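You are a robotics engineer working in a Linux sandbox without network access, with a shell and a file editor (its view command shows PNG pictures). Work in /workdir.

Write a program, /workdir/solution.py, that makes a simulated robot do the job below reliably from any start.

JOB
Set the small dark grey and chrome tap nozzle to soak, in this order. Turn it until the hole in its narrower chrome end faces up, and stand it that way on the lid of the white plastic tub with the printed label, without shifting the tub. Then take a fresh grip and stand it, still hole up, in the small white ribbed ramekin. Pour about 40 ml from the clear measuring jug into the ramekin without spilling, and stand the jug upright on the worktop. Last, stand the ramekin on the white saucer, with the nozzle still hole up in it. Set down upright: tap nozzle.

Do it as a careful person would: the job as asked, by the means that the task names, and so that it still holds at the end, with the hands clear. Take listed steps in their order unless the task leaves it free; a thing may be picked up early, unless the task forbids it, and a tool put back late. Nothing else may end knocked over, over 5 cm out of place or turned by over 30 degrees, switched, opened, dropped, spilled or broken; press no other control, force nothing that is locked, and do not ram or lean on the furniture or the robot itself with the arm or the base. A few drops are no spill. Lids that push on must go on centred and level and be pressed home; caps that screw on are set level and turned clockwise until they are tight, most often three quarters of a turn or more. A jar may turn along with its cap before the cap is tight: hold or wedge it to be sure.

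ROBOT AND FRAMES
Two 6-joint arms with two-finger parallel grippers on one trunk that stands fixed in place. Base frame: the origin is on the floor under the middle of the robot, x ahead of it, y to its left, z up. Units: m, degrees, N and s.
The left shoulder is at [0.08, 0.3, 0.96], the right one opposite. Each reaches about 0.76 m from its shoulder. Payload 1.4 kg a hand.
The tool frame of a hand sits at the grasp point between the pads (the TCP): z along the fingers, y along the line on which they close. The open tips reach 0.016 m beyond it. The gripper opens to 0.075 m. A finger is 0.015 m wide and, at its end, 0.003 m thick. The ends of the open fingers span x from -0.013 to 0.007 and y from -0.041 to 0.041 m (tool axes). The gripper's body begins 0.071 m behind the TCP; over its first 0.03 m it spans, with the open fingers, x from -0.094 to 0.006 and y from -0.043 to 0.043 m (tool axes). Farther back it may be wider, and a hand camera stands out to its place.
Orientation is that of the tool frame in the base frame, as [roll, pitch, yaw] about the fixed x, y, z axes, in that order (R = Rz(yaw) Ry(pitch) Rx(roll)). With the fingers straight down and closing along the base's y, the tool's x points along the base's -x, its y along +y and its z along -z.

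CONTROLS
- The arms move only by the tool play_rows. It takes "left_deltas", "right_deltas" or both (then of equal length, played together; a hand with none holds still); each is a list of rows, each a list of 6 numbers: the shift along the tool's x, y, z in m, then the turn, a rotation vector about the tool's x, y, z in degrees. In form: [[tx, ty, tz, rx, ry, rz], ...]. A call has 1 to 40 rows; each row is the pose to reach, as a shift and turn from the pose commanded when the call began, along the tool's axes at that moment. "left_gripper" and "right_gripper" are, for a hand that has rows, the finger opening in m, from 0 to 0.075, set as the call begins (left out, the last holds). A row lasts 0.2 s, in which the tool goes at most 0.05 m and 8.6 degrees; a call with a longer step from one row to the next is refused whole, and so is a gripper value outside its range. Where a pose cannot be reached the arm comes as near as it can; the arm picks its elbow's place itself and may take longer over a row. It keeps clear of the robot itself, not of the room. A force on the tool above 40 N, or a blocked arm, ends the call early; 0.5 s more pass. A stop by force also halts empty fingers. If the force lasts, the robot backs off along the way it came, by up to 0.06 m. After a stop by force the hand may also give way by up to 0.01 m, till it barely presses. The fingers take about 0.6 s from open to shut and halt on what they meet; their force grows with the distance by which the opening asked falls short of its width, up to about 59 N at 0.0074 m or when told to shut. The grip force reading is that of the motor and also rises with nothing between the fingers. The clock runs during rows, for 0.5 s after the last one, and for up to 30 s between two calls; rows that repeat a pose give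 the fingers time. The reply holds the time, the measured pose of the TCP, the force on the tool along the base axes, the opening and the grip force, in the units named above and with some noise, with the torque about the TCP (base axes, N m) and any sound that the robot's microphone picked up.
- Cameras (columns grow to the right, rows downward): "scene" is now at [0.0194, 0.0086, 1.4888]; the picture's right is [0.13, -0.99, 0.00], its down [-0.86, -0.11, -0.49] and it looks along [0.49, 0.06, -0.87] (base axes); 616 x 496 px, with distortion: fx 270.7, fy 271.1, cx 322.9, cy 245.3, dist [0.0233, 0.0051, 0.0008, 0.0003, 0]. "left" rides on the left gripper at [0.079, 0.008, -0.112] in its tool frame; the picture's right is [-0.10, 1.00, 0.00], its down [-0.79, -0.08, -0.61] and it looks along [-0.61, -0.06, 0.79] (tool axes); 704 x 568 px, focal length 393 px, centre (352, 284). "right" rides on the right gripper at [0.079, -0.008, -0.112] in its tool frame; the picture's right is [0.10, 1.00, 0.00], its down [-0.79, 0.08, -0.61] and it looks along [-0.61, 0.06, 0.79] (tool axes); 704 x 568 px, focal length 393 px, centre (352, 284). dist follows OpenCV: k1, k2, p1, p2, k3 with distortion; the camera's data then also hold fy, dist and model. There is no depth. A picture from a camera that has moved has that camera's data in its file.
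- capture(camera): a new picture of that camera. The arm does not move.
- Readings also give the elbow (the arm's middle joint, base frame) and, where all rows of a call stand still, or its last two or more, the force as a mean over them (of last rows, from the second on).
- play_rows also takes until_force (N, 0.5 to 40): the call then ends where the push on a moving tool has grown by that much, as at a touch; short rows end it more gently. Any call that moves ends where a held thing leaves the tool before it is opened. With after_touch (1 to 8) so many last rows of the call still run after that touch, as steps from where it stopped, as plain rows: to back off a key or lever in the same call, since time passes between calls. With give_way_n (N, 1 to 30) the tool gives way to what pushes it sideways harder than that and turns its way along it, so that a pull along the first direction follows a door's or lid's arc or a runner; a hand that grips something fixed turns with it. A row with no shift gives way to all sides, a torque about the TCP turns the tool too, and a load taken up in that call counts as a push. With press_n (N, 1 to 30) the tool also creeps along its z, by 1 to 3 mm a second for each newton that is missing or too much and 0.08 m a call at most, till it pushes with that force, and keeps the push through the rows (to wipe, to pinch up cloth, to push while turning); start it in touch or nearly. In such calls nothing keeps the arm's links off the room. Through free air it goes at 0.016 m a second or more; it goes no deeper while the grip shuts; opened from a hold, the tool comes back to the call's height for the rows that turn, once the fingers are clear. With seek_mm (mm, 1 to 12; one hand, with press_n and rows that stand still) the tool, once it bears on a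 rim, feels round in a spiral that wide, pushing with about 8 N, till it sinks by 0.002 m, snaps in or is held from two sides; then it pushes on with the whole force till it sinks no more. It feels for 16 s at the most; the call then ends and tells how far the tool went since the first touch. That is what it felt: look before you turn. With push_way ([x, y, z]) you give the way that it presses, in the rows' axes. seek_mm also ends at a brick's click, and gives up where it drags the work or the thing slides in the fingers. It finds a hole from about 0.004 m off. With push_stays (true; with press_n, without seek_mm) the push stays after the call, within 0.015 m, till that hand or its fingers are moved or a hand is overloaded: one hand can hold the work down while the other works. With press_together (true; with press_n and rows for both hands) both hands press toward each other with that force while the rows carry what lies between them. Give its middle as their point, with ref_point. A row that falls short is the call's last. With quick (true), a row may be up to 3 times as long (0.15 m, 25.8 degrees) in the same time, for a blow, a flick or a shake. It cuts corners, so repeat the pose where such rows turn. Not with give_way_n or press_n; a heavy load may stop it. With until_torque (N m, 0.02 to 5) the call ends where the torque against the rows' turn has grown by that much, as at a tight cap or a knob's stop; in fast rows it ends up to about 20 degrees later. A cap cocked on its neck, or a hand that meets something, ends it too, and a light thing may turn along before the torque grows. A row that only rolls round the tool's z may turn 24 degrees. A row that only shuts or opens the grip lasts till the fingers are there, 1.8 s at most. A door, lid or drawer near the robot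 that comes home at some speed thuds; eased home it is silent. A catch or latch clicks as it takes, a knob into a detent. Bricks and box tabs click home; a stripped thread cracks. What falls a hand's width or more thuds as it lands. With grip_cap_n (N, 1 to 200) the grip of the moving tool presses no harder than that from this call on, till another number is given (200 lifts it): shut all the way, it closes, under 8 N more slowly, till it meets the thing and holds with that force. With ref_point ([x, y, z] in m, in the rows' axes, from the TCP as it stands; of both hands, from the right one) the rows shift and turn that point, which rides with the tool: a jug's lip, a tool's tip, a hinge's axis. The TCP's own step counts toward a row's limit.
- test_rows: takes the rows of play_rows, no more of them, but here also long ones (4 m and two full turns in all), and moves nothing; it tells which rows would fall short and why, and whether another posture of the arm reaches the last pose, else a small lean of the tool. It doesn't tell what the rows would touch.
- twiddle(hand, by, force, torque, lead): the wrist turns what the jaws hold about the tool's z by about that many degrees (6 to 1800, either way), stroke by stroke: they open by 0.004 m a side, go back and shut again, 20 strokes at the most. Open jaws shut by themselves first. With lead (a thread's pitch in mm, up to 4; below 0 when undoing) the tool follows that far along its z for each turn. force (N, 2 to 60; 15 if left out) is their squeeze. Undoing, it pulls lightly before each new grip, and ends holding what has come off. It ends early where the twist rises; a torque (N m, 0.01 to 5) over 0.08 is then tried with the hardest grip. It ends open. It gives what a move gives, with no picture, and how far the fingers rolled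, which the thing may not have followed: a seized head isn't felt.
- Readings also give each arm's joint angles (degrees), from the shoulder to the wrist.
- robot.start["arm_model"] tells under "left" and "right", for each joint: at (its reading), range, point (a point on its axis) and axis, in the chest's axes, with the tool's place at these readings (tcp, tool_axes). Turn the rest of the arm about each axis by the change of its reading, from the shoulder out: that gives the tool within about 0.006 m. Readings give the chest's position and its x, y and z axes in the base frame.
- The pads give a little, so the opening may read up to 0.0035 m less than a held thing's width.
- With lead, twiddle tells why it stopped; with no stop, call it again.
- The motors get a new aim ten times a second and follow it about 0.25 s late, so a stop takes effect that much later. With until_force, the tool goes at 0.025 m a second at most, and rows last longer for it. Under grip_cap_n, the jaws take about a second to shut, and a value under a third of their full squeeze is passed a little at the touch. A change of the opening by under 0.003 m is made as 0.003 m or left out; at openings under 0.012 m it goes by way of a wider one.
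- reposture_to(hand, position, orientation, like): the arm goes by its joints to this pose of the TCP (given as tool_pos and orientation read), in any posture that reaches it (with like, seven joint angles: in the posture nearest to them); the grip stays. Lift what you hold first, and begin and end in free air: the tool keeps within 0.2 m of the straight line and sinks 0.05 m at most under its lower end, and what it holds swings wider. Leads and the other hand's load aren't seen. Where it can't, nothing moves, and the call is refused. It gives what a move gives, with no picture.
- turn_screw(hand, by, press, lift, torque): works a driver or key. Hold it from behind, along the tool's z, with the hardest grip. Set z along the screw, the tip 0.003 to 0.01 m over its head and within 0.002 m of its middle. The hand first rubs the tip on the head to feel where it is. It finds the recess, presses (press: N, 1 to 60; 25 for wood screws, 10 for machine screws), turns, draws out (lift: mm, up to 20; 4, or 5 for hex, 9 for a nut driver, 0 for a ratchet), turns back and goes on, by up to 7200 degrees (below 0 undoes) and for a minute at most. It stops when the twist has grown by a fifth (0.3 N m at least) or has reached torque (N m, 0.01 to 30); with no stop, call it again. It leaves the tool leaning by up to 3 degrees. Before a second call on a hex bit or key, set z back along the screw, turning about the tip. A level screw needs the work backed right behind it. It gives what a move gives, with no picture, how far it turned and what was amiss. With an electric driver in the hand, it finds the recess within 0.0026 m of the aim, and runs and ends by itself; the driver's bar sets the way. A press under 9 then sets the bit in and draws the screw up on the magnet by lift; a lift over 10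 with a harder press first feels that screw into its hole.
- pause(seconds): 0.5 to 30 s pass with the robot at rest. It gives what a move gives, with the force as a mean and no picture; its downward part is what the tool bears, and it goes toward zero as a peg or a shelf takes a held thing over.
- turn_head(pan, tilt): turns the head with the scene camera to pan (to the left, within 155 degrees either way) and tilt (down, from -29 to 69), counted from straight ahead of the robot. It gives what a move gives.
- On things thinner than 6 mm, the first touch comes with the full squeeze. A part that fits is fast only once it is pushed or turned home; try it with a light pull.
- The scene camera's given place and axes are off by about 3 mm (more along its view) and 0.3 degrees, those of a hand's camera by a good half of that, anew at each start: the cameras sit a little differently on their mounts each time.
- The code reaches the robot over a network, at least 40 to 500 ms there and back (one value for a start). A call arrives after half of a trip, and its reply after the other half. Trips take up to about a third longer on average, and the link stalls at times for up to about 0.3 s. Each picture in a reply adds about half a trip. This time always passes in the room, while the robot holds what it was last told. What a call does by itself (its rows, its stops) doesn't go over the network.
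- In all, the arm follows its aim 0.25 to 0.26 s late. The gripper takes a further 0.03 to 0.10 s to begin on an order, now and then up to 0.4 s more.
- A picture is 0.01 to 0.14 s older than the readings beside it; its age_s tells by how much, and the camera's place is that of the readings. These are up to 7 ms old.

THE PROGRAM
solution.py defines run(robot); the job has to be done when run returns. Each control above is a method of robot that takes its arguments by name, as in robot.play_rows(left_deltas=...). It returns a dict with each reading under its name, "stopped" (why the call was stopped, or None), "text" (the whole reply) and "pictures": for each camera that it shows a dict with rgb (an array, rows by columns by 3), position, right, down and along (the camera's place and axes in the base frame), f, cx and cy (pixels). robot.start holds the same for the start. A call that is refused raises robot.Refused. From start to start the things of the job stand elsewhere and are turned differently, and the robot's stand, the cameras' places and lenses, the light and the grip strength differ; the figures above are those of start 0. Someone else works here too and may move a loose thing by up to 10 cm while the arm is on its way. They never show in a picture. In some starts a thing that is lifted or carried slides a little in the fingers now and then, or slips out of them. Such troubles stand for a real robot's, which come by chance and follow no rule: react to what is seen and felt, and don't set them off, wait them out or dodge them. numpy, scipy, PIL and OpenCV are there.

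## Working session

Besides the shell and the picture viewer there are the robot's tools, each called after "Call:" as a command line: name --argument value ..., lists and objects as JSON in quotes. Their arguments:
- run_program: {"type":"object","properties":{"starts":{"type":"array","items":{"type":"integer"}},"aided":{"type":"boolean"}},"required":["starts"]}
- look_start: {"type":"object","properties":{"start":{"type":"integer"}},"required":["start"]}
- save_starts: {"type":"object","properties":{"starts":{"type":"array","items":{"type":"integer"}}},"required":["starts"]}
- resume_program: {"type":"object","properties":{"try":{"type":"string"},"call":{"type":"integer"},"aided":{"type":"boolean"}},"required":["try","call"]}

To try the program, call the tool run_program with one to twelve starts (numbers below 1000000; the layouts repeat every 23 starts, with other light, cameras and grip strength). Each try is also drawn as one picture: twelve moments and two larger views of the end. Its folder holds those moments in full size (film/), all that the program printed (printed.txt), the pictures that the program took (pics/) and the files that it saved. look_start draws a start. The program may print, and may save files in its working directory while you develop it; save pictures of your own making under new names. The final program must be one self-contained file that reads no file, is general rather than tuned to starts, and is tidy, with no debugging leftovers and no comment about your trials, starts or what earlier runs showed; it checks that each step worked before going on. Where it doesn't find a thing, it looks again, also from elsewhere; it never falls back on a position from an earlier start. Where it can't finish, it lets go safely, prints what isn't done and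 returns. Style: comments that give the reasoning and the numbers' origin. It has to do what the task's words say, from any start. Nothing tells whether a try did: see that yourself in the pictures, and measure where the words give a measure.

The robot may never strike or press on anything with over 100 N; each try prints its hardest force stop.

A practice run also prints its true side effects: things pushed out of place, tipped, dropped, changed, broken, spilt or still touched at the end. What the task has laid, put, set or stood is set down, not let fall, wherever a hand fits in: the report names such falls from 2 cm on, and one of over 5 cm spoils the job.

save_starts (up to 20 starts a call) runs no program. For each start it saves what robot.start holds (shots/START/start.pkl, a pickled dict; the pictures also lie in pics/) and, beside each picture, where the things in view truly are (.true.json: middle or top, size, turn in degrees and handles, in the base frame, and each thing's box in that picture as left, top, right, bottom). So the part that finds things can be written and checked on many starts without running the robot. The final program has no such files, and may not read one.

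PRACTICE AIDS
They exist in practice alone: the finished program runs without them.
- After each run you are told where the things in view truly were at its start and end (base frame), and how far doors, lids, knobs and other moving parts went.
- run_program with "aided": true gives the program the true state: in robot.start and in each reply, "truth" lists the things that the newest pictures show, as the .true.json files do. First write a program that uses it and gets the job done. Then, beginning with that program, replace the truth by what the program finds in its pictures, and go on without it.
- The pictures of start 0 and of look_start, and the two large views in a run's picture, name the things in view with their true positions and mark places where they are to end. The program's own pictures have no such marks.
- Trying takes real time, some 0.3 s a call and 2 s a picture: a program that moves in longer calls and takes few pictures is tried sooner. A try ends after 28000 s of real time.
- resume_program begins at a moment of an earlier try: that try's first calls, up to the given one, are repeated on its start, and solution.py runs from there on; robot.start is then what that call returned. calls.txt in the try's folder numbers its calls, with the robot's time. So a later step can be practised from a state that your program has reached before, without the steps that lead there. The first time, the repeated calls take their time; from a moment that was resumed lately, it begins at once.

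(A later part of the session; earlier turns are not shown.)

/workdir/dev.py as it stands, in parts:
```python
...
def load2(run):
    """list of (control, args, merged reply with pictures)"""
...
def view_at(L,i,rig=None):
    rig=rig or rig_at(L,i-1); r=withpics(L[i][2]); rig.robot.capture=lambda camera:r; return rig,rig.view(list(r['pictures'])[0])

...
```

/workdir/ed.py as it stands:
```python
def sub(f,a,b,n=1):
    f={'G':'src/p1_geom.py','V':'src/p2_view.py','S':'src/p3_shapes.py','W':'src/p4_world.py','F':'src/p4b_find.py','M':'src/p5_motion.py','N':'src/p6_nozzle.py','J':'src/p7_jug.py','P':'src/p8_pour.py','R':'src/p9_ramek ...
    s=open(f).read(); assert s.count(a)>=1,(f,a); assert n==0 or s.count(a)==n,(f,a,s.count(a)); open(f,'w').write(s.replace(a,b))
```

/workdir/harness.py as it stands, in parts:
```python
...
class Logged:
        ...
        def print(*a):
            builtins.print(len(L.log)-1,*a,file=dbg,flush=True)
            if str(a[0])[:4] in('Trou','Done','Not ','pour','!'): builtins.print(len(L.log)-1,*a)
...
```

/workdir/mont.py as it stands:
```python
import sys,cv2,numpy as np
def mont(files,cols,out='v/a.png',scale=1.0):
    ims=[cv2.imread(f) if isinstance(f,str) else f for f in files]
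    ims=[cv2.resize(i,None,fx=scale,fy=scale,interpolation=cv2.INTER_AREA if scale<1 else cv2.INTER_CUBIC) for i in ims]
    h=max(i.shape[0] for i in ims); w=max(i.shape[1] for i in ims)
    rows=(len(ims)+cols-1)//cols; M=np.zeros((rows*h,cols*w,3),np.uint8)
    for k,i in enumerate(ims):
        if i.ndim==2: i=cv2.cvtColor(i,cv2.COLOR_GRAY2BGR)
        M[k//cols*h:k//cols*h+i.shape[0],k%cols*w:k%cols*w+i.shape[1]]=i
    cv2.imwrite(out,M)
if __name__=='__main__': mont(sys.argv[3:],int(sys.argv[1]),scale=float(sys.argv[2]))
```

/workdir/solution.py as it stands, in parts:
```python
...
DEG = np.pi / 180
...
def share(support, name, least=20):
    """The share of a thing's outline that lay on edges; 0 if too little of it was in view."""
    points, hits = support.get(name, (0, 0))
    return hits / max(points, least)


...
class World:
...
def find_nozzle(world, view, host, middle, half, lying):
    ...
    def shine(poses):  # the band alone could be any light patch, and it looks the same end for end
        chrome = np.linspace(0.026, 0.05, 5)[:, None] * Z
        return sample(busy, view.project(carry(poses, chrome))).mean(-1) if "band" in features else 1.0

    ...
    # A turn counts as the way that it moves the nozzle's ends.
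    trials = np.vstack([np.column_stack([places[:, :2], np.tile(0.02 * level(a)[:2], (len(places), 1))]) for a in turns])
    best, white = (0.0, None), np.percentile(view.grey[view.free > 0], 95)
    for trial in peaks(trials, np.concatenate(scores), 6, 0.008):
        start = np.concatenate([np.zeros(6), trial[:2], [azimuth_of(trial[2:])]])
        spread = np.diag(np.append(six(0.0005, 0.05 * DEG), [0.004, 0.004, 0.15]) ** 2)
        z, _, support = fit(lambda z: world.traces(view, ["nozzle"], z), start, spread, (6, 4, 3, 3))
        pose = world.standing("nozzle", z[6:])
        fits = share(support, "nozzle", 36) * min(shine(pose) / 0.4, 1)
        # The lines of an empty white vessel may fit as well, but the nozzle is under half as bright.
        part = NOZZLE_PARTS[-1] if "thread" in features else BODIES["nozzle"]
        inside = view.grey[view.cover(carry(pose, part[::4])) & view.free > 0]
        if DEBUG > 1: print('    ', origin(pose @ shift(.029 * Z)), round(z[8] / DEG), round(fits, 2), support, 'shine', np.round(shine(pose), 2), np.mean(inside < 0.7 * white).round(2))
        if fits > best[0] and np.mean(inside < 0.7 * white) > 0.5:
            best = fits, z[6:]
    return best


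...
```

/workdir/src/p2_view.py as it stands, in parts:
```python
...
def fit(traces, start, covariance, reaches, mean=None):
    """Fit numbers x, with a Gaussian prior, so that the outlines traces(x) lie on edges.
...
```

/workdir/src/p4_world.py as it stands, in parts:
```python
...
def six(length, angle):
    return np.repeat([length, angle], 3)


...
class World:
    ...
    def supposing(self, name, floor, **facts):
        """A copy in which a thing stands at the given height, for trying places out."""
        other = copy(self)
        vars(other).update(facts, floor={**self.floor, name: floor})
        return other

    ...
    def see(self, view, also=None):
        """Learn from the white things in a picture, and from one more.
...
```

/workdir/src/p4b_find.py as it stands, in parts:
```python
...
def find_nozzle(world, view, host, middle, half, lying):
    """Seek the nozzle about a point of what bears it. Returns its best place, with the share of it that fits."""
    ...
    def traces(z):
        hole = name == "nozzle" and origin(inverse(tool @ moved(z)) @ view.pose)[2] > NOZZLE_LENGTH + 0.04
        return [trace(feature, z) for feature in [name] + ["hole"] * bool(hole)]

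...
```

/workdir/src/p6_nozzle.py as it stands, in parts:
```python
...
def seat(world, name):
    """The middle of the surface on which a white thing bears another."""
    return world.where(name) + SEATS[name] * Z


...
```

```bash
cd /workdir; cat src/p1_geom.py src/p2_view.py src/p3_shapes.py; cat harness.py dev.py e0.py e11.py
```

```text
from collections import namedtuple
from copy import copy

import cv2
import numpy as np
from numpy.lib.stride_tricks import sliding_window_view
from scipy.ndimage import gaussian_filter1d, maximum_filter1d, minimum_filter
from scipy.spatial.transform import Rotation

# ---------------------------------------------------------------- geometry
# Lengths are in m and angles in radians, in the base frame unless said otherwise.
# A pose is a 4 x 4 matrix, and most helpers take whole stacks of them.

DEG = np.pi / 180
X, Y, Z = np.eye(3)


def unit(v):
    return v / np.maximum(np.linalg.norm(v, axis=-1, keepdims=True), 1e-12)


def level(azimuth):
    """The level unit vector with that azimuth."""
    return np.stack([np.cos(azimuth), np.sin(azimuth), np.zeros_like(azimuth)], -1)


def azimuth_of(v):
    return np.arctan2(v[..., 1], v[..., 0])


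def wrap(angle):
    return (angle + np.pi) % (2 * np.pi) - np.pi


def angle_between(a, b):
    return np.arccos(np.clip((unit(a) * unit(b)).sum(-1), -1, 1))


def shift(v):
    v = np.asarray(v, float)
    pose = np.zeros(v.shape[:-1] + (4, 4)) + np.eye(4)
    pose[..., :3, 3] = v
    return pose


def turn(rotvec, about=None):
    """The turn by a rotation vector, about the origin or about a given point."""
    rotvec = np.asarray(rotvec, float)
    pose = shift(0 * rotvec)
    matrices = Rotation.from_rotvec(rotvec.reshape(-1, 3)).as_matrix()
    pose[..., :3, :3] = matrices.reshape(rotvec.shape + (3,))
    return pose if about is None else shift(about) @ pose @ shift(-np.asarray(about))


def spin(axis, angle, about=None):
    return turn(np.asarray(angle, float)[..., None] * axis, about)


def rotvec_of(pose):
    rotvec = Rotation.from_matrix(pose[..., :3, :3].reshape(-1, 3, 3)).as_rotvec()
    return rotvec.reshape(pose.shape[:-2] + (3,))


def origin(pose):
    return pose[..., :3, 3]


def inverse(pose):
    back = shift(0 * origin(pose))
    back[..., :3, :3] = np.swapaxes(pose[..., :3, :3], -1, -2)
    return back @ shift(-origin(pose))


def carry(pose, points):
    """Points (n x 3) given in the frame of the pose, as seen from outside it."""
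    return np.asarray(points) @ np.swapaxes(pose[..., :3, :3], -1, -2) + pose[..., None, :3, 3]


def nudge(pose, six):
    """The pose shifted by six[:3] and turned about its own origin by six[3:]."""
    return shift(six[..., :3]) @ turn(six[..., 3:], origin(pose)) @ pose


def difference(pose, other):
    """The six numbers that nudge `other` onto `pose`."""
    return np.concatenate([origin(pose) - origin(other), rotvec_of(pose @ inverse(other))], -1)


def blend(start, end, count):
    """Poses along the straight way from start to end, both included; the way is the last stack axis."""
    six = difference(end, start)[..., None, :] * np.linspace(0, 1, count)[:, None]
    return nudge(start[..., None, :, :], six)


def raised_by(height, pose):
    return shift(np.asarray(height, float)[..., None] * Z) @ pose


def drawn_back(distance, tool):
    return tool @ shift(-np.asarray(distance, float)[..., None] * Z)


def grid(*axes):
    """All combinations of the given values, one flat array for each."""
    return [a.ravel() for a in np.meshgrid(*axes, indexing="ij")]


def pointing(azimuth, pitch, roll=0.0):
    """The tool's orientation: pitch 0 is straight down; at roll 0 the camera is on the low side."""
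    return spin(Z, azimuth) @ spin(Y, np.pi - np.asarray(pitch)) @ spin(Z, roll)


# ---------------------------------------------------------------- kinematics
# Sizes as robot.start["arm_model"] gives them with the arm stretched out ahead.
# The left arm is the mirror image of the right one, so a sign tells them apart.

SIDE = {"left": 1.0, "right": -1.0}
JOINTS = [0, 1, 3, 4, 5, 6]  # the third of the seven readings is a dummy
LOWEST = np.array([-148, -88, 2, -88, 2, -118]) * DEG
HIGHEST = np.array([173, 118, 175, 88, 178, 118]) * DEG
SHOULDER_OFFSET, UPPER_ARM, WRIST_LINK = 0.02, 0.264, 0.074
FOREARM = np.array([0.245, 0.0, 0.06])
WRIST_TO_TCP = np.array([0.044, 0.0, 0.1663])  # tool axes


def arm_base(hand):
    return np.array([0.06, 0.3 * SIDE[hand], 0.96])


def forward(hand, q):
    """The tool's pose, and the places of the elbow and the two wrist joints."""
    sign = -SIDE[hand]
    q = np.moveaxis(q, -1, 0)
    elbow = (shift(arm_base(hand)) @ spin(Z, sign * q[0]) @ shift(SHOULDER_OFFSET * X)
             @ spin(Y, q[1]) @ shift(UPPER_ARM * Z))
    forearm_end = elbow @ spin(Y, q[2] - np.pi / 2) @ shift(FOREARM)
    wrist = forearm_end @ spin(Y, q[3]) @ shift(WRIST_LINK * X)
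    tool = (wrist @ spin(Z, sign * (np.pi / 2 - q[4])) @ spin(X, sign * q[5])
            @ spin(Y, np.pi / 2) @ shift(WRIST_TO_TCP))
    return tool, np.stack([origin(elbow), origin(forearm_end), origin(wrist)], -2)


def backward(hand, tool):
    """Joint angles with the elbow up, and how much farther the arm could stretch (below 0: too far)."""
    sign = -SIDE[hand]
    wrist = origin(tool @ shift(-WRIST_TO_TCP)) - arm_base(hand)
    heading = azimuth_of(wrist)
    local = spin(Z, -heading) @ tool
    fingers = local[..., :3, 2]
    pitch = np.arctan2(-fingers[..., 2], fingers[..., 0])
    pitch = np.where(pitch < -np.pi / 2, pitch + 2 * np.pi, pitch)
    yaw = np.arcsin(np.clip(fingers[..., 1], -1, 1))
    rest = spin(Z, -yaw) @ spin(Y, -pitch) @ local
    roll = np.arctan2(rest[..., 2, 1], rest[..., 1, 1])
    ahead = np.hypot(wrist[..., 0], wrist[..., 1]) - SHOULDER_OFFSET - WRIST_LINK * np.cos(pitch)
    above = wrist[..., 2] + WRIST_LINK * np.sin(pitch)
    span, forearm = np.hypot(ahead, above), np.linalg.norm(FOREARM)
    cosine = (span ** 2 - UPPER_ARM ** 2 - forearm ** 2) / (2 * UPPER_ARM * forearm)
    bend = np.arccos(np.clip(cosine, -1, 1))
    shoulder = (np.arctan2(ahead, above)
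                - np.arctan2(forearm * np.sin(bend), UPPER_ARM + forearm * np.cos(bend)))
    elbow = bend + np.arctan2(FOREARM[2], FOREARM[0])
    q = [sign * heading, shoulder, elbow, pitch - shoulder - elbow + np.pi / 2,
         np.pi / 2 - sign * yaw, sign * roll]
    return np.stack(q, -1), UPPER_ARM + forearm - span


# ---------------------------------------------------------------- pictures
# Everything is measured in one way: a model's outline is drawn into the picture, the nearest
# edges are sought across it, and the model's numbers are moved until the two agree.

def sample(image, uv):
    """The image's values at pixel places, interpolated."""
    flat = np.clip(uv, -9, 9999).astype(np.float32).reshape(-1, 2)
    rows = -(-len(flat) // 1024)  # remap takes at most 32767 places a row
    table = np.resize(flat, (max(rows, 1), 1024, 2))
    values = cv2.remap(image, table, None, cv2.INTER_LINEAR, borderMode=cv2.BORDER_CONSTANT)
    return values.reshape((-1,) + image.shape[2:])[:len(flat)].reshape(uv.shape[:-1] + image.shape[2:])


def blur(image, sigma):
    return cv2.GaussianBlur(image, (0, 0), sigma)


def circle(radius, height, count=120):
    return radius * level(np.arange(count) * 2 * np.pi / count) + height * Z


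def solid(rings):
    """Points on a body of revolution that is given as (radius, height) pairs."""
    return np.vstack([circle(*ring) for ring in rings])


def across(tangents):
    return unit(np.stack([tangents[:, 1], -tangents[:, 0]], -1))


class View:
    """One picture. `given` is the camera's pose as told, `pose` the best estimate of it."""

    def __init__(self, camera, picture):
        self.camera = camera
        self.rgb = picture["rgb"].astype(np.float32)
        self.grey = blur(self.rgb.mean(2), 0.7)
        self.given = shift(picture["position"])
        axes = np.array([picture["right"], picture["down"], picture["along"]]).T
        self.given[:3, :3] = Rotation.from_matrix(axes).as_matrix()
        self.pose = self.given
        self.focal = np.array([picture["f"], picture.get("fy", picture["f"])])
        self.middle = np.array([picture["cx"], picture["cy"]]) - 0.5  # pixel centres are whole numbers
        self.distortion = picture.get("dist", np.zeros(5))
        self.free = np.zeros(self.grey.shape, np.uint8)  # 1 where nothing of the robot is in the way
        self.free[4:-4, 4:-4] = 1

    def project(self, points, pose=None):
        local = carry(inverse(self.pose if pose is None else pose), points)
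        x, y = np.moveaxis(np.clip(local[..., :2] / np.maximum(local[..., 2:], 1e-3), -3, 3), -1, 0)
        k1, k2, p1, p2, k3 = self.distortion
        r2 = x * x + y * y
        radial = 1 + r2 * (k1 + r2 * (k2 + r2 * k3))
        bent = [x * radial + 2 * p1 * x * y + p2 * (r2 + 2 * x * x),
                y * radial + 2 * p2 * x * y + p1 * (r2 + 2 * y * y)]
        return np.stack(bent, -1) * self.focal + self.middle

    def in_front(self, points):
        return bool((carry(inverse(self.pose), points)[:, 2] > 0.015).all())

    def cover(self, points, margin=0, pose=None):
        """A mask of the picture's part that a convex body covers, widened by a margin in pixels."""
        mask = np.zeros_like(self.free)
        pose = self.pose if pose is None else pose
        points = points[carry(inverse(pose), points)[:, 2] > 0.005]
        if len(points) > 2:
            hull = cv2.convexHull(np.round(self.project(points, pose)).astype(np.int32))
            cv2.fillConvexPoly(mask, hull, 1)
            if margin:
                cv2.polylines(mask, [hull], True, int(margin > 0), 2 * abs(margin))
        return mask

    def outline(self, points, pose, camera=None):
        """Evenly spaced points on a convex body's silhouette, in its own frame, with outward normals."""
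        uv = self.project(carry(pose, points), camera)
        corners = cv2.convexHull(uv.astype(np.float32), returnPoints=False)[:, 0]
        corners = np.append(corners, corners[0])
        sides = np.diff(uv[corners], axis=0)
        walked = np.append(0, np.cumsum(np.linalg.norm(sides, axis=1) + 1e-9))
        stops = np.linspace(0, walked[-1], int(np.clip(walked[-1] / 4, 32, 200)), endpoint=False)
        side = np.searchsorted(walked, stops, "right") - 1
        part = ((stops - walked[side]) / np.diff(walked)[side])[:, None]
        return points[corners[side]] * (1 - part) + points[corners[side + 1]] * part, across(sides[side])

    def edges(self, uv, normals, reach, kind):
        """Offset and strength of the best edge across each point, the nearer ones preferred.

        kind: "light" or "dark" for a body lighter or darker than its ground, "either", or "line"
        for a thin light line. Strength is in grey levels.
        """
        steps = np.arange(-reach - 3, reach + 3.1, 0.5)
        along = np.stack([-normals[:, 1], normals[:, 0]], -1)[:, None]
        places = uv[:, None] + normals[:, None] * steps[:, None]
        cut = sum(sample(self.grey, places + side * along) for side in (-1.2, 0, 1.2)) / 3
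        if kind == "line":
            response = cut[:, 6:-6] - (cut[:, :-12] + cut[:, 12:]) / 2 - np.abs(cut[:, :-12] - cut[:, 12:]) / 4
        else:
            fall = cut[:, 4:-8] - cut[:, 8:-4]
            response = {"light": fall, "dark": -fall, "either": np.abs(fall)}[kind]
        steps = steps[6:-6]
        response = response * (sample(self.free, places[:, 6:-6]) > 0)
        best = np.clip((response * np.exp(-0.5 * (steps / reach) ** 2)).argmax(1), 1, len(steps) - 2)
        before, peak, after = (response[np.arange(len(uv)), best + k] for k in (-1, 0, 1))
        fine = np.clip((before - after) / np.minimum(2 * (before - 2 * peak + after), -1e-6), -1, 1)
        return steps[best] + 0.5 * fine, peak


class Trace:
    """Outline points of one thing in one view; pixels(x) tells where they fall for the numbers x."""

    def __init__(self, name, view, pixels, normals, kind, contrast=10.0, within=1.3):
        self.name, self.view, self.pixels, self.normals = name, view, pixels, normals
        self.kind, self.contrast, self.within = kind, contrast, within


def fit(traces, start, covariance, reaches, mean=None):
    """Fit numbers x, with a Gaussian prior, so that the outlines traces(x) lie on edges.

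    The search narrows through `reaches` (pixels). Returns x, its covariance, and for each traced
    thing how many points were in view and how many of them ended on an edge.
    """
    x = np.array(start, float)
    mean = x.copy() if mean is None else mean
    prior = np.linalg.inv(covariance)
    information, support = prior, {}
    for reach in reaches:
        parts = [t for t in traces(x) if len(t.normals)]
        if not parts:
            return x, np.linalg.inv(information), {}
        found = [t.view.edges(t.pixels(x), t.normals, reach, t.kind) for t in parts]
        strong = np.concatenate([strength > t.contrast for t, (_, strength) in zip(parts, found)])

        def depths(numbers):
            return np.concatenate([(t.pixels(numbers) * t.normals).sum(1) for t in parts])

        here = depths(x)
        goal = here + np.concatenate([offset for offset, _ in found])
        slope = np.array([(depths(x + 1e-5 * e) - here) / 1e-5 for e in np.eye(len(x))]).T
        step = np.zeros(len(x))
        scale = max(reach / 4, 0.7)
        for _ in range(5):
            # Cauchy weights shed wrong edges. Neighbouring points err alike, so each counts as
            # no better than 1.5 px, though it is found to a fifth of a pixel.
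            miss = here + slope @ step - goal
            weight = strong / (1 + (miss / scale) ** 2) / max(scale, 1.5) ** 2
            information = slope.T @ (slope * weight[:, None]) + prior
            step -= np.linalg.solve(information, slope.T @ (weight * miss) + prior @ (x + step - mean))
        within = np.concatenate([np.full(len(t.normals), t.within) for t in parts])
        hits = strong & (np.abs(depths(x + step) - goal) < within)
        x = x + step
        names = np.concatenate([[t.name] * len(t.normals) for t in parts])
        support = {t.name: (int((names == t.name).sum()), int(hits[names == t.name].sum())) for t in parts}
    return x, np.linalg.inv(information), support


def share(support, name, least=20):
    """The share of a thing's outline that lay on edges; 0 if too little of it was in view."""
    points, hits = support.get(name, (0, 0))
    return hits / max(points, least)


# ---------------------------------------------------------------- shapes
# Sizes were measured by fitting outlines to close pictures of the things and of the hand.

WORKTOP = 0.85

# The white things, as (radius, height) rings of their silhouettes; the last ring is the top edge.
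RINGS = {
    "bowl": [(0.0349, 0.0), (0.0603, 0.0318), (0.0949, 0.083), (0.0945, 0.0845)],
    "tub": [(0.0411, 0.0007), (0.0473, 0.0797), (0.0479, 0.0924), (0.0468, 0.0941)],
    "ramekin": [(0.0429, 0.0009), (0.0452, 0.0438), (0.0449, 0.0453)],
    "saucer": [(0.0752, 0.0183), (0.0747, 0.0195)],
}
BODIES = {name: solid(rings) for name, rings in RINGS.items()}

# The jug's frame has x toward the handle. Its rim is a circle that bulges out into the spout.
JUG_HEIGHT, JUG_RADIUS, JUG_FOOT, SPOUT, SPOUT_WIDTH = 0.144, 0.0584, 0.049, 0.0118, 17.3 * DEG
AROUND = np.arange(-180, 180, 3) * DEG
JUG_RIM = (level(AROUND + np.pi) * (JUG_RADIUS + SPOUT * np.exp(-(AROUND / SPOUT_WIDTH) ** 2))[:, None]
           + JUG_HEIGHT * Z)
LIP = np.array([-JUG_RADIUS - SPOUT, 0.0, JUG_HEIGHT])
HANDLE = np.array([(0.07, 0, 0.134), (0.085, 0, 0.132)] + [(0.094, 0, z) for z in np.arange(0.04, 0.125, 0.016)])

# The nozzle's frame has z from the middle of the grey spray face to the hole. Its convex parts are
# the grey band, the chrome cone and neck, and the thread.
NOZZLE_PARTS = [solid(rings) for rings in (
    [(0.0183, 0.0), (0.0198, 0.0015), (0.0198, 0.016), (0.0192, 0.0165)],
    [(0.0185, 0.0165), (0.0185, 0.021), (0.0128, 0.036)],
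    [(0.0128, 0.036), (0.0128, 0.043)],
    [(0.0145, 0.0425), (0.016, 0.0435), (0.016, 0.056), (0.015, 0.057)])]
NOZZLE_LENGTH = 0.057
LOOPS = {"hole": (circle(0.0099, NOZZLE_LENGTH, 40), "dark"), "rim": (circle(0.0452, 0.0445, 60), "light")}
LYING = shift(0.0187 * Z) @ spin(Y, 95.5 * DEG) @ shift(-0.029 * Z)  # resting on its band and its thread
RAMEKIN_INSIDE = 0.038
SEATS = {"bowl": 0.007, "tub": 0.095, "ramekin": 0.008, "saucer": 0.006}  # how high each bears a thing

BODIES["nozzle"] = np.vstack(NOZZLE_PARTS)
BODIES["jug"] = np.vstack([JUG_RIM, circle(JUG_FOOT, 0.0)])

# A finger's corners in the tool frame, y counted outward from its pad: the outer edge from the
# tip to the shoulder, the inner edge from the tip to the root, and the tip's other corner.
FINGER = np.array([(0.0061, 0.0025, 0.0159), (0.0082, 0.0061, -0.0138), (0.0079, 0.0201, -0.0468),
                   (-0.005, 0.0, 0.0163), (-0.0263, 0.0003, -0.0098), (-0.0535, 0.0025, -0.0395),
                   (0.0052, 0.0, 0.016)])
FINGER_ROOT = np.array([(0.008, 0.0, -0.071), (0.008, 0.024, -0.071),
                        (-0.07, 0.0, -0.071), (-0.07, 0.024, -0.071)])
PALM = np.stack(grid([-0.094, 0.004], [-0.046, 0.046], [-0.1, -0.064]), -1)
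OPEN = 0.075


def finger(gap, side, corners=FINGER):
    return (corners + gap / 2 * Y) * [1, side, 1]


def hand_parts(gap):
    """The convex parts of a hand that its camera sees."""
    return [PALM] + [finger(gap, side, np.vstack([FINGER, FINGER_ROOT])) for side in (-1, 1)]


# ---- for keeping clear: things are what lies under a profile, the robot and its load are balls

def distance_table(profile):
    """Signed distance from a round thing, by millimetres of height (rows) and of radius (columns)."""
    inside = np.zeros((400, 400), np.uint8)
    corners = [(0, 0)] + profile + [(profile[-1][0], 0)]
    cv2.fillPoly(inside, [np.round(np.array(corners) * 1000).astype(np.int32)], 1)
    outward, inward = (cv2.distanceTransform(m, cv2.DIST_L2, cv2.DIST_MASK_PRECISE) for m in (1 - inside, inside))
    return (outward - inward) / 1000


PROFILES = {
    "bowl": [(0, 0.007), (0.029, 0.007), (0.056, 0.033), (0.091, 0.085), (0.095, 0.085)],
    "tub": [(0, 0.095), (0.048, 0.095)],
    "ramekin": [(0, 0.008), (0.036, 0.008), (0.04, 0.046), (0.045, 0.046)],
    "saucer": [(0, 0.006), (0.04, 0.007), (0.075, 0.02)],
    "jug": [(0, 0.04), (0.05, 0.04), (0.057, 0.145), (0.06, 0.145)],
    "handle": [(0, 0.14), (0.013, 0.14)],
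    "nozzle": [(0, NOZZLE_LENGTH), (0.017, NOZZLE_LENGTH), (0.017, 0.025), (0.02, 0.02)],
}
DISTANCES = {name: distance_table(profile) for name, profile in PROFILES.items()}


def balls(centres, radius):
    centres = np.reshape(centres, (-1, 3))
    return np.column_stack([centres, np.full(len(centres), radius)])


def hand_balls(gap):
    """A hand as balls (x, y, z, radius) in the tool frame: fingers, palm, motor, camera and its stalk."""
    z = np.linspace(0.016, -0.064, 11)
    thickness = np.interp(-z, [-0.016, 0.014, 0.047, 0.064], [0.003, 0.007, 0.02, 0.022])
    back = np.linspace(-0.006, -0.094, 11)  # the hollow back of a finger counts as filled
    front = np.full(len(z), 0.007)
    sections = [(front, 0 * z), (front, thickness), (back, 0 * z), (back, thickness), ((back + front) / 2, thickness)]
    skin = np.vstack([np.column_stack([x, y, z]) for x, y in sections])
    return np.vstack([balls([finger(gap, side, skin) for side in (-1, 1)], 0.0),
                      balls(np.stack(grid([-0.078, -0.044, -0.01], [-0.028, 0, 0.028], [-0.087]), -1), 0.018),
                      balls([(-0.044, 0, -0.125)], 0.034), balls([(-0.083, 0, -0.113)], 0.018),
                      balls([(0.086, -0.008, -0.118), (0.086, 0.008, -0.118)], 0.018),
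                      balls([(x, 0, -0.121) for x in (0.0, 0.02, 0.04, 0.06)], 0.008)])


def arm_balls(joints):
    """The forearm and the wrist as balls, from the places of their joints."""
    elbow, forearm_end, wrist = np.moveaxis(joints, -2, 0)
    centres = [elbow + part * (forearm_end - elbow) for part in (0, 0.25, 0.5, 0.75, 1)] + [wrist]
    return np.stack(centres, -2), np.full(6, 0.042)


LOADS = {
    "nozzle": np.vstack([balls(circle(0.017, 0.003, 8), 0.003), balls([(0, 0, 0.042)], 0.016)]),
    "ramekin": balls([circle(0.04, z, 16) for z in (0.005, 0.04)], 0.005),
    "jug": np.vstack([balls([circle(np.interp(z, [0, JUG_HEIGHT], [JUG_FOOT, JUG_RADIUS]) - 0.003, z, 16)
                             for z in np.linspace(0.003, JUG_HEIGHT - 0.003, 6)], 0.003),
                      balls(LIP, 0.001), balls(HANDLE, 0.01)]),
}
# Weight (N) and height of the middle of weight, as reckoned from how far each makes an arm sag.
WEIGHTS = {"nozzle": (0.5, 0.025), "ramekin": (2.0, 0.02), "jug": (3.0, 0.045)}


# ---- development harness (not part of the final program)
import pickle, traceback, builtins
np.set_printoptions(precision=4,suppress=True,linewidth=200)
DEBUG=True
class Logged:
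    def __init__(s,robot): s.r=robot; s.start=robot.start; s.Refused=robot.Refused; s.log=[('start',{},s.strip(robot.start))]; s.last=dict(robot.start); s.notes=[]; s.rig=None
    def strip(s,r):
        r=dict(r); r.pop('text',None)
        if r.get('pictures'): r['pictures']={c:{k:v for k,v in p.items() if k!='rgb'} for c,p in r['pictures'].items()}
        return r
    def __getattr__(s,name):
        def f(**kw):
            st=pickle.dumps({k:(v.__dict__ if k=='world' else {h:tuple(t) for h,t in v.items()} if k=='taken' else v) for k,v in s.rig.__dict__.items() if k not in('robot','readings','first_view')}) if s.rig else None
            r=getattr(s.r,name)(**kw); s.log.append((name,kw,{**s.strip(r),'state':st})); s.last.update(r); return r
        return f
    def tru(s,name,src=None):
        t=[x for x in (src or s.last).get('truth',[]) if x['name']==name and (name=='used saucer' or 'centre' in x)]
        return t[0] if t else None
    def show(s,*names):
        names=[{'nozzle':'tap nozzle','tub':'tub lid','jug':'measuring jug','bowl':'noodle bowl'}.get(n,n) for n in names]
        return ' '.join(f"{n.split()[-1]}:{t['centre']} y{t['yaw']:.0f} t{t['tilt']}" for n in names for t in [s.tru(n)] if t)
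_init=Rig.__init__
def _new(self,robot): _init(self,robot); robot.rig=self
Rig.__init__=_new
def restored(L,run,call):
    log=pickle.load(open(f'/workdir/runs/{run}/log.pkl','rb'))[0]; rig=Rig.__new__(Rig); st=pickle.loads(log[call+1][2]['state'])
    rig.world=World.__new__(World); rig.world.water=0.; rig.world.__dict__.update(st.pop('world')); rig.__dict__.update(st); rig.robot=L; rig.readings={}; rig.taken={h:Taken(*t) for h,t in st.get('taken',{}).items()}
    for _,_,r in log[:call+1]: rig.readings.update(r)
    L.log[:]=log[:call+1]; L.last={**rig.readings,**L.last}; rig.readings.pop('state',None); L.rig=rig; return rig
def logged(job):
    def run(robot):
        global SHOW,print,LOG
        LOG=L=Logged(robot); SHOW=L.show; dbg=open('dbg.txt','w')
        def print(*a):
            builtins.print(len(L.log)-1,*a,file=dbg,flush=True)
            if str(a[0])[:4] in('Trou','Done','Not ','pour','!'): builtins.print(len(L.log)-1,*a)
        try: job(L)
        except Exception: traceback.print_exc(file=__import__('sys').stdout)
        finally: pickle.dump((L.log,L.notes),open('log.pkl','wb'))
    return run
def JUGERR(rig):
    E=rig.load('left'); t=LOG.tru('measuring jug'); r=LOG.tru('ramekin'); c=origin(E@shift([.0145,0,.0725]))
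    if not t or not r: return ''
    return f"jug true-est {((t['centre']-c-(r['centre']-rig.world.where('ramekin'))*[1,1,0])*1e3).round(0)} tilt {t['tilt']} est {angle_between(E[:3,2],Z)/DEG:.1f}"
def steps(rig,a,b):
    for text,step in STEPS[a:b]:
        for _ in range(3):
            try: step(rig); print('!',text,'ok'); break
            except Trouble as t: print('Trouble',t); let_go(rig)
        else: return
def drop(L,rig,h,gap=.05,away=None):
    L.play_rows(**{h+'_deltas':[[0]*6]*3,h+'_gripper':gap})
    if away: held=rig.held.pop(h); rig.withdraw(h,away); rig.held[h]=held
    try: rig.grip(h,0.0)
    except Trouble as t: print('!',t,SHOW('nozzle','jug','ramekin'))
    let_go(rig)
import glob,pickle,json,sys,time
for f in sorted(glob.glob('/workdir/src/p*.py')): exec(compile(open(f).read(),f,'exec'))
from mont import mont
np.set_printoptions(precision=4,suppress=True,linewidth=170)
def draw(im,uv,col=(0,255,0),s=1,off=(0,0),r=1):
    for u,v in np.reshape(uv,(-1,2))-off:
        if abs(u)<5000 and abs(v)<5000: cv2.circle(im,(int(round((u+.5)*s-.5)),int(round((v+.5)*s-.5))),r,col,-1)
def bgr(v,g=1): return (255*(v.rgb[...,::-1]/255.)**g).astype(np.uint8).copy()
def load(run): return pickle.load(open(f'/workdir/runs/{run}/log.pkl','rb'))
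def tru(r,name):
    t=[x for x in r['truth'] if x['name']==name and (name=='used saucer' or 'centre' in x)]
    return t[0] if t else None
def crop(v,uv,half,size,g=1,pts=(),flip=True):
    c=np.round(uv).astype(int); im=cv2.copyMakeBorder(bgr(v,g),400,400,400,400,0); c=np.clip(c,-200,800); x,y=c-half
    im=cv2.resize(im[y+400:y+400+2*half,x+400:x+400+2*half],(size,size),interpolation=cv2.INTER_CUBIC)
    for p,col in zip(pts,[(0,255,0),(0,0,255),(255,255,0),(255,0,255)]*3): draw(im,p,col,size/(2*half),(x,y))
    return im[::-1,::-1].copy() if flip and v.camera!='scene' else im
NAMES={'bowl':'noodle bowl','tub':'tub lid','ramekin':'ramekin','saucer':'used saucer','jug':'measuring jug','nozzle':'tap nozzle'}
def tpos(r,n):
    t=tru(r,NAMES[n]) or (tru(r,'saucer') if n=='saucer' else None)
    return None if t is None else np.array(t.get('centre') or t['top'])
def readq(r,h): return np.array(r[h+'_joint angles'])[JOINTS]*DEG
def mkworld(r):
    return World({h:inverse(forward(h,readq(r,h))[0])@View(h,r['pictures'][h]).given for h in SIDE})
def mkview(W,r,mask=True):
    h=list(r['pictures'])[0]; v=View(h,r['pictures'][h])
    if h!='scene':
        v.q=readq(r,h); v.gap=r[h+'_finger_gap']
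        if mask:
            for p in hand_parts(v.gap): v.free&=1-v.cover(p,5,W.mount(h))
    v.pose=W.camera(v,W.x)
    return v
def shot(st): return pickle.load(open(f'/workdir/shots/{st}/start.pkl','rb'))
def shot_truth(st):
    T=json.load(open(glob.glob(f"/workdir/shots/{st}/**/*scene.true.json",recursive=True)[0])); return {'truth':T if isinstance(T,list) else T.get('things',T)}
def true_world(st):
    W=mkworld(shot(st)); T=shot_truth(st)
    for n in RINGS:
        p=tpos(T,n)
        if p is None: p=tpos(T,'nozzle')-[.005,-.002,0]
        W.put(n,p[:2])
    j=tru(T,'measuring jug'); yaw=j['yaw']*DEG; W.put('jug',np.r_[(np.array(j['centre'])-.0145*level(np.array(yaw)))[:2],yaw]); return W
def load2(run):
    """list of (control, args, merged reply with pictures)"""
    import os
    log,notes=pickle.load(open(f'/workdir/runs/{run}/log.pkl','rb')); fs=sorted((f for f in os.listdir(f'/workdir/runs/{run}/pics') if f.endswith('.png')),key=lambda f:int(f.split('_')[0]))
    by={c:[f for f in fs if f.endswith(c+'.png')] for c in('left','right','scene')}
    for _,_,r in log[::-1]:
        for c,p in (r.get('pictures') or {}).items(): p['file']=f'/workdir/runs/{run}/pics/'+by[c].pop() if by[c] else None
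    for c,p in log[0][2]['pictures'].items(): p['file']=p['file'] or '/workdir/start0/pics/000_%s.png'%c
    out=[];m={}
    for name,kw,r in log:
        m={**{k:v for k,v in m.items() if 'out of reach' not in k},**r,'pictures':r.get('pictures') or {}}; out.append((name,kw,m))
    return out,notes
def withpics(r):
    return {**r,'pictures':{c:{**p,'rgb':cv2.imread(p['file'])[...,::-1]} for c,p in r['pictures'].items()}}
def jugpose(t):
    return shift(t['centre'])@spin(Z,t['yaw']*DEG)@spin(Y,-t['tilt']*DEG)@shift([-.0145,0,-.0725])

class FakeRobot:
    def __init__(s,start): s.start=start
def rig_at(L,i):
    """rig with the state just before call i+1, and the readings of call i"""
    rig=Rig(FakeRobot(withpics(L[0][2]))); st=pickle.loads(L[min(i+1,len(L)-1)][2]['state'])
    rig.world.__dict__.update(st.pop('world')); rig.__dict__.update(st); rig.readings=dict(L[i][2]); rig.swaying=False; rig.taken={h:Taken(*t) for h,t in st.get('taken',{}).items()} or {h:Taken(0,0,0,0) for h in SIDE}; return rig
def view_at(L,i,rig=None):
    rig=rig or rig_at(L,i-1); r=withpics(L[i][2]); rig.robot.capture=lambda camera:r; return rig,rig.view(list(r['pictures'])[0])

SHOW=JUGERR=lambda *a:''
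run=logged(run)
def job(L):
    rig=restored(L,'019_start102',28); rig.swaying=False; world=rig.world; h='right'
    grip = inverse(rig.held[h][1]); grip = spin(Z, -azimuth_of(grip[:3, 2])) @ grip
    p,c=standing_poses(rig,h,np.array([.5,-.14,.95]),grip[None]); print('!',c)
    rig.travel(h,p[0],CALM)
    drop(L,rig,h)
    steps(rig,1,2)
run=logged(job)
```

```bash
cd /workdir; cat > t73.py <<'E'
from dev import *
import dev
dev.DEBUG=0
orig=World.features
for d in sorted(glob.glob('runs/023*'))+sorted(glob.glob('runs/019*')):
    L,_=load2(d[5:]); I=[int(l.split()[0]) for l in open(d+'/dbg.txt') if ' nozzle ramekin' in l][:5]; out=[]
    for i in I:
        rig,v=view_at(L,i); W=rig.world; W.see(v); mid=seat(W,'ramekin')
        f,p=find_nozzle(W,v,'ramekin',mid,.021,False)
        if p is None: out.append(f'{i}:None'); continue
        w=W.supposing('nozzle',mid[2],host='ramekin',lying=False)
        def tr(z):
            T=w.traces(v,['nozzle'],z)
            for t,n in zip(T,('hole','thread')): t.name=n
            return T
        z,_,s=fit(tr,np.r_[np.zeros(6),p],np.diag(np.append(six(0.0005, 0.05 * DEG), [0.004, 0.004, 0.15]) ** 2),(3,))
        out.append(f"{i}:{f:.2f} h{s['hole'][1]}/{s['hole'][0]} t{s['thread'][1]}/{s['thread'][0]}")
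    print(d[-3:],' | '.join(out),flush=True)
E
time python t73.py
```

```text
106 74:0.79 h40/40 t19/32 | 77:0.79 h40/40 t17/32 | 205:0.79 h40/40 t16/31 | 227:0.80 h40/40 t16/30
107 69:0.86 h40/40 t26/37 | 72:0.90 h40/40 t29/37 | 191:0.88 h39/40 t28/37 | 224:0.70 h28/40 t19/27
108 70:0.92 h40/40 t26/36 | 73:0.87 h40/40 t21/37 | 81:0.84 h40/40 t16/27 | 86:0.77 h40/40 t18/34 | 91:0.92 h40/40 t25/38
109 70:0.86 h40/40 t26/37 | 73:0.86 h40/40 t26/36 | 207:0.74 h39/40 t17/37 | 238:0.64 h24/40 t17/27 | 241:0.62 h18/40 t21/23
110 74:0.92 h39/40 t32/39 | 77:0.86 h40/40 t28/39 | 172:0.90 h40/40 t30/38 | 196:0.76 h35/40 t18/30
111 69:0.92 h40/40 t29/38 | 72:0.90 h40/40 t30/37 | 208:0.82 h40/40 t28/37 | 218:0.90 h40/40 t28/37 | 247:0.65 h33/40 t10/27
112 71:0.85 h36/40 t32/38 | 74:0.83 h35/40 t30/38 | 201:0.90 h39/40 t32/38 | 234:0.80 h34/40 t20/37
113 101:0.91 h38/40 t33/37 | 104:0.91 h40/40 t31/37 | 200:0.90 h38/40 t32/37 | 228:0.70 h30/40 t20/36
114 70:0.89 h40/40 t29/38 | 73:0.88 h40/40 t29/38 | 194:0.92 h40/40 t31/38 | 219:0.69 h22/40 t25/30 | 222:0.83 h38/40 t14/23
115 88:0.85 h40/40 t20/32 | 91:0.81 h40/40 t18/32 | 220:0.88 h40/40 t22/32 | 244:0.73 h24/40 t24/26
116 70:0.84 h40/40 t28/39 | 73:0.84 h40/40 t26/39 | 198:0.79 h40/40 t22/38 | 231:0.69 h27/40 t20/27
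117 67:0.40 h10/40 t20/40 | 70:0.35 h8/40 t24/49 | 146:0.37 h8/40 t22/41 | 149:0.33 h8/40 t21/45 | 225:0.37 h9/40 t18/39
100 99:0.87 h40/40 t29/39 | 102:0.83 h40/40 t26/38 | 192:0.78 h40/40 t20/38 | 216:0.81 h37/40 t28/38
101 70:0.89 h40/40 t31/39 | 73:0.88 h40/40 t25/34 | 183:0.82 h40/40 t19/32 | 214:0.63 h29/40 t15/30
102 67:0.90 h40/40 t31/38 | 70:0.88 h40/40 t31/39 | 188:0.93 h40/40 t32/40 | 212:0.77 h32/40 t22/30
103 69:0.77 h40/40 t22/39 | 72:0.83 h40/40 t25/38 | 184:0.77 h40/40 t22/40 | 210:0.73 h38/40 t13/30
104 71:0.89 h40/40 t30/39 | 74:0.90 h40/40 t31/39 | 187:0.93 h40/40 t33/40 | 211:0.88 h40/40 t19/27
105 70:0.83 h40/40 t19/31 | 73:0.87 h40/40 t22/31 | 162:0.87 h40/40 t24/32
real	0m44.790s
user	0m44.250s
sys	0m0.720s
```

```bash
cd /workdir; cat t56.py; python t56.py 3 70 023_start109:238 023_start109:241 023_start111:247 023_start114:219 023_start115:244 019_start101:214
```

```text
# crops about the true nozzle: t56.py cols half run:idx ...
from dev import *
ims=[]; C={}
for a in sys.argv[3:]:
    run,i=a.split(':'); i=int(i); L=C.setdefault(run,None) or load2(run)[0]; C[run]=L
    rig,v=view_at(L,i); W=rig.world; W.see(v); t=np.array(tru(L[i][2],'tap nozzle')['centre'])
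    pts=[]
    if 'right' in rig.held and rig.held['right'][0]=='nozzle':
        r2=rig_at(L,i); pts=[v.project(carry(r.load('right'),outline_of('nozzle',v,r.load('right'))[0])) for r in (rig,r2)]
    im=crop(v,v.project([t])[0],int(sys.argv[2]),380,.7,pts); cv2.putText(im,a[-7:],(4,18),0,.6,(0,255,0),2); ims.append(im)
mont(ims,int(sys.argv[1]))
```

View /workdir/v/a.png

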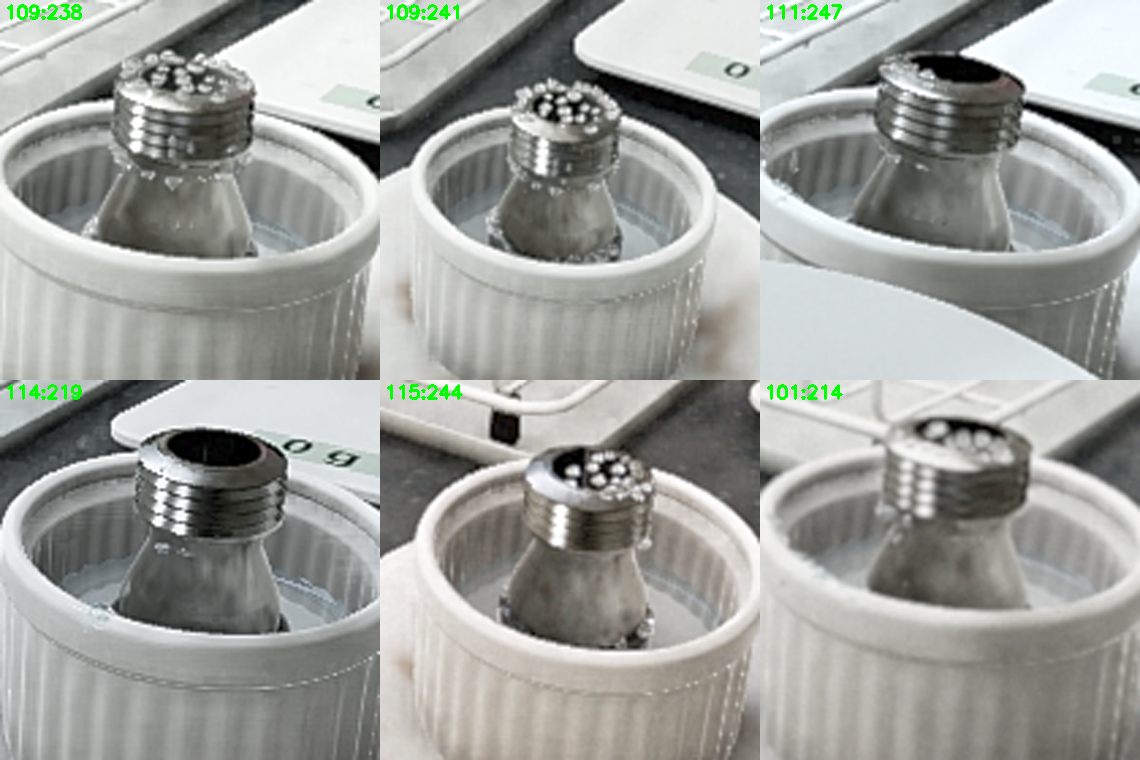

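```bash
cd /workdir; cat ed.py; python - <<'E'
from ed import *
sub('F','''        fits = share(support, "nozzle", 36) * min(shine(pose) / 0.4, 1)
''','''        fits = share(support, "nozzle", 36) * min(shine(pose) / 0.4, 1)
        fits += 0.1 * ("hole" in features)  # drops of water may hide a part of it
''')
E
cat src/p*.py harness.py e0.py > solution.py; python -c "import solution"; ls runs; cat ev.py
```

```text
def sub(f,a,b,n=1):
    f={'G':'src/p1_geom.py','V':'src/p2_view.py','S':'src/p3_shapes.py','W':'src/p4_world.py','F':'src/p4b_find.py','M':'src/p5_motion.py','N':'src/p6_nozzle.py','J':'src/p7_jug.py','P':'src/p8_pour.py','R':'src/p9_ramekin.py'}.get(f,f)
    s=open(f).read(); assert s.count(a)>=1,(f,a); assert n==0 or s.count(a)==n,(f,a,s.count(a)); open(f,'w').write(s.replace(a,b))
003_start0
004_start0
005_start0
005_start1
005_start7
006_start0
006_start1
006_start10
006_start2
006_start4
006_start6
006_start8
006_start9
007_start6
008_start0
008_start21
009_start0
010_start0
010_start1
011_start0
011_start6
012_start0
012_start6
013_start6
014_start6
015_start6
016_start6
017_start17
018_start17
019_start100
019_start101
019_start102
019_start103
019_start104
019_start105
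020_start102
021_start102
022_start102
023_start106
023_start107
023_start108
023_start109
023_start110
023_start111
023_start112
023_start113
023_start114
023_start115
023_start116
023_start117
# ev.py run... : moves of things while not held, and slides in the hand
from dev import *
for run in sys.argv[1:]:
  for d in sorted(glob.glob(f'runs/{run}*')):
    L,_=load2(d[5:]); last={}; out=[]
    for i,(n,kw,r) in enumerate(L):
        if not r.get('state'): continue
        st=pickle.loads(r['state']); held={v[0] for v in st['held'].values()}
        if 'ramekin' in held: held.add('nozzle')
        for t in r.get('truth',[]):
            if 'centre' not in t or t['name'] in('tub lid',): continue
            k={v:k for k,v in NAMES.items()}.get(t['name'],t['name']); c=np.array(t['centre'])
            if k in last and k not in held and last[k][3] not in ('held',):
                dd=c-last[k][0]; dy=wrap((t.get('yaw',0)-last[k][1])*DEG)/DEG
                if np.linalg.norm(dd)>.0035 or abs(dy)>8: out.append(f"  {last[k][2]}->{i} {n[:4]} {'L' if 'left_deltas' in kw else 'R'} {k} {(dd*1e3).round().astype(int)} y{dy:.0f} t{t.get('tilt')} grip {kw.get('right_gripper',kw.get('left_gripper'))}")
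            last[k]=c,t.get('yaw',0),i,'held' if k in held else ''
        if r.get('stopped') and n!='capture' and (i==0 or L[i-1][2].get('stopped')!=r['stopped']): out.append(f"  {i} stopped {r['stopped']}")
    print(d[5:]); print('\n'.join(out))
```

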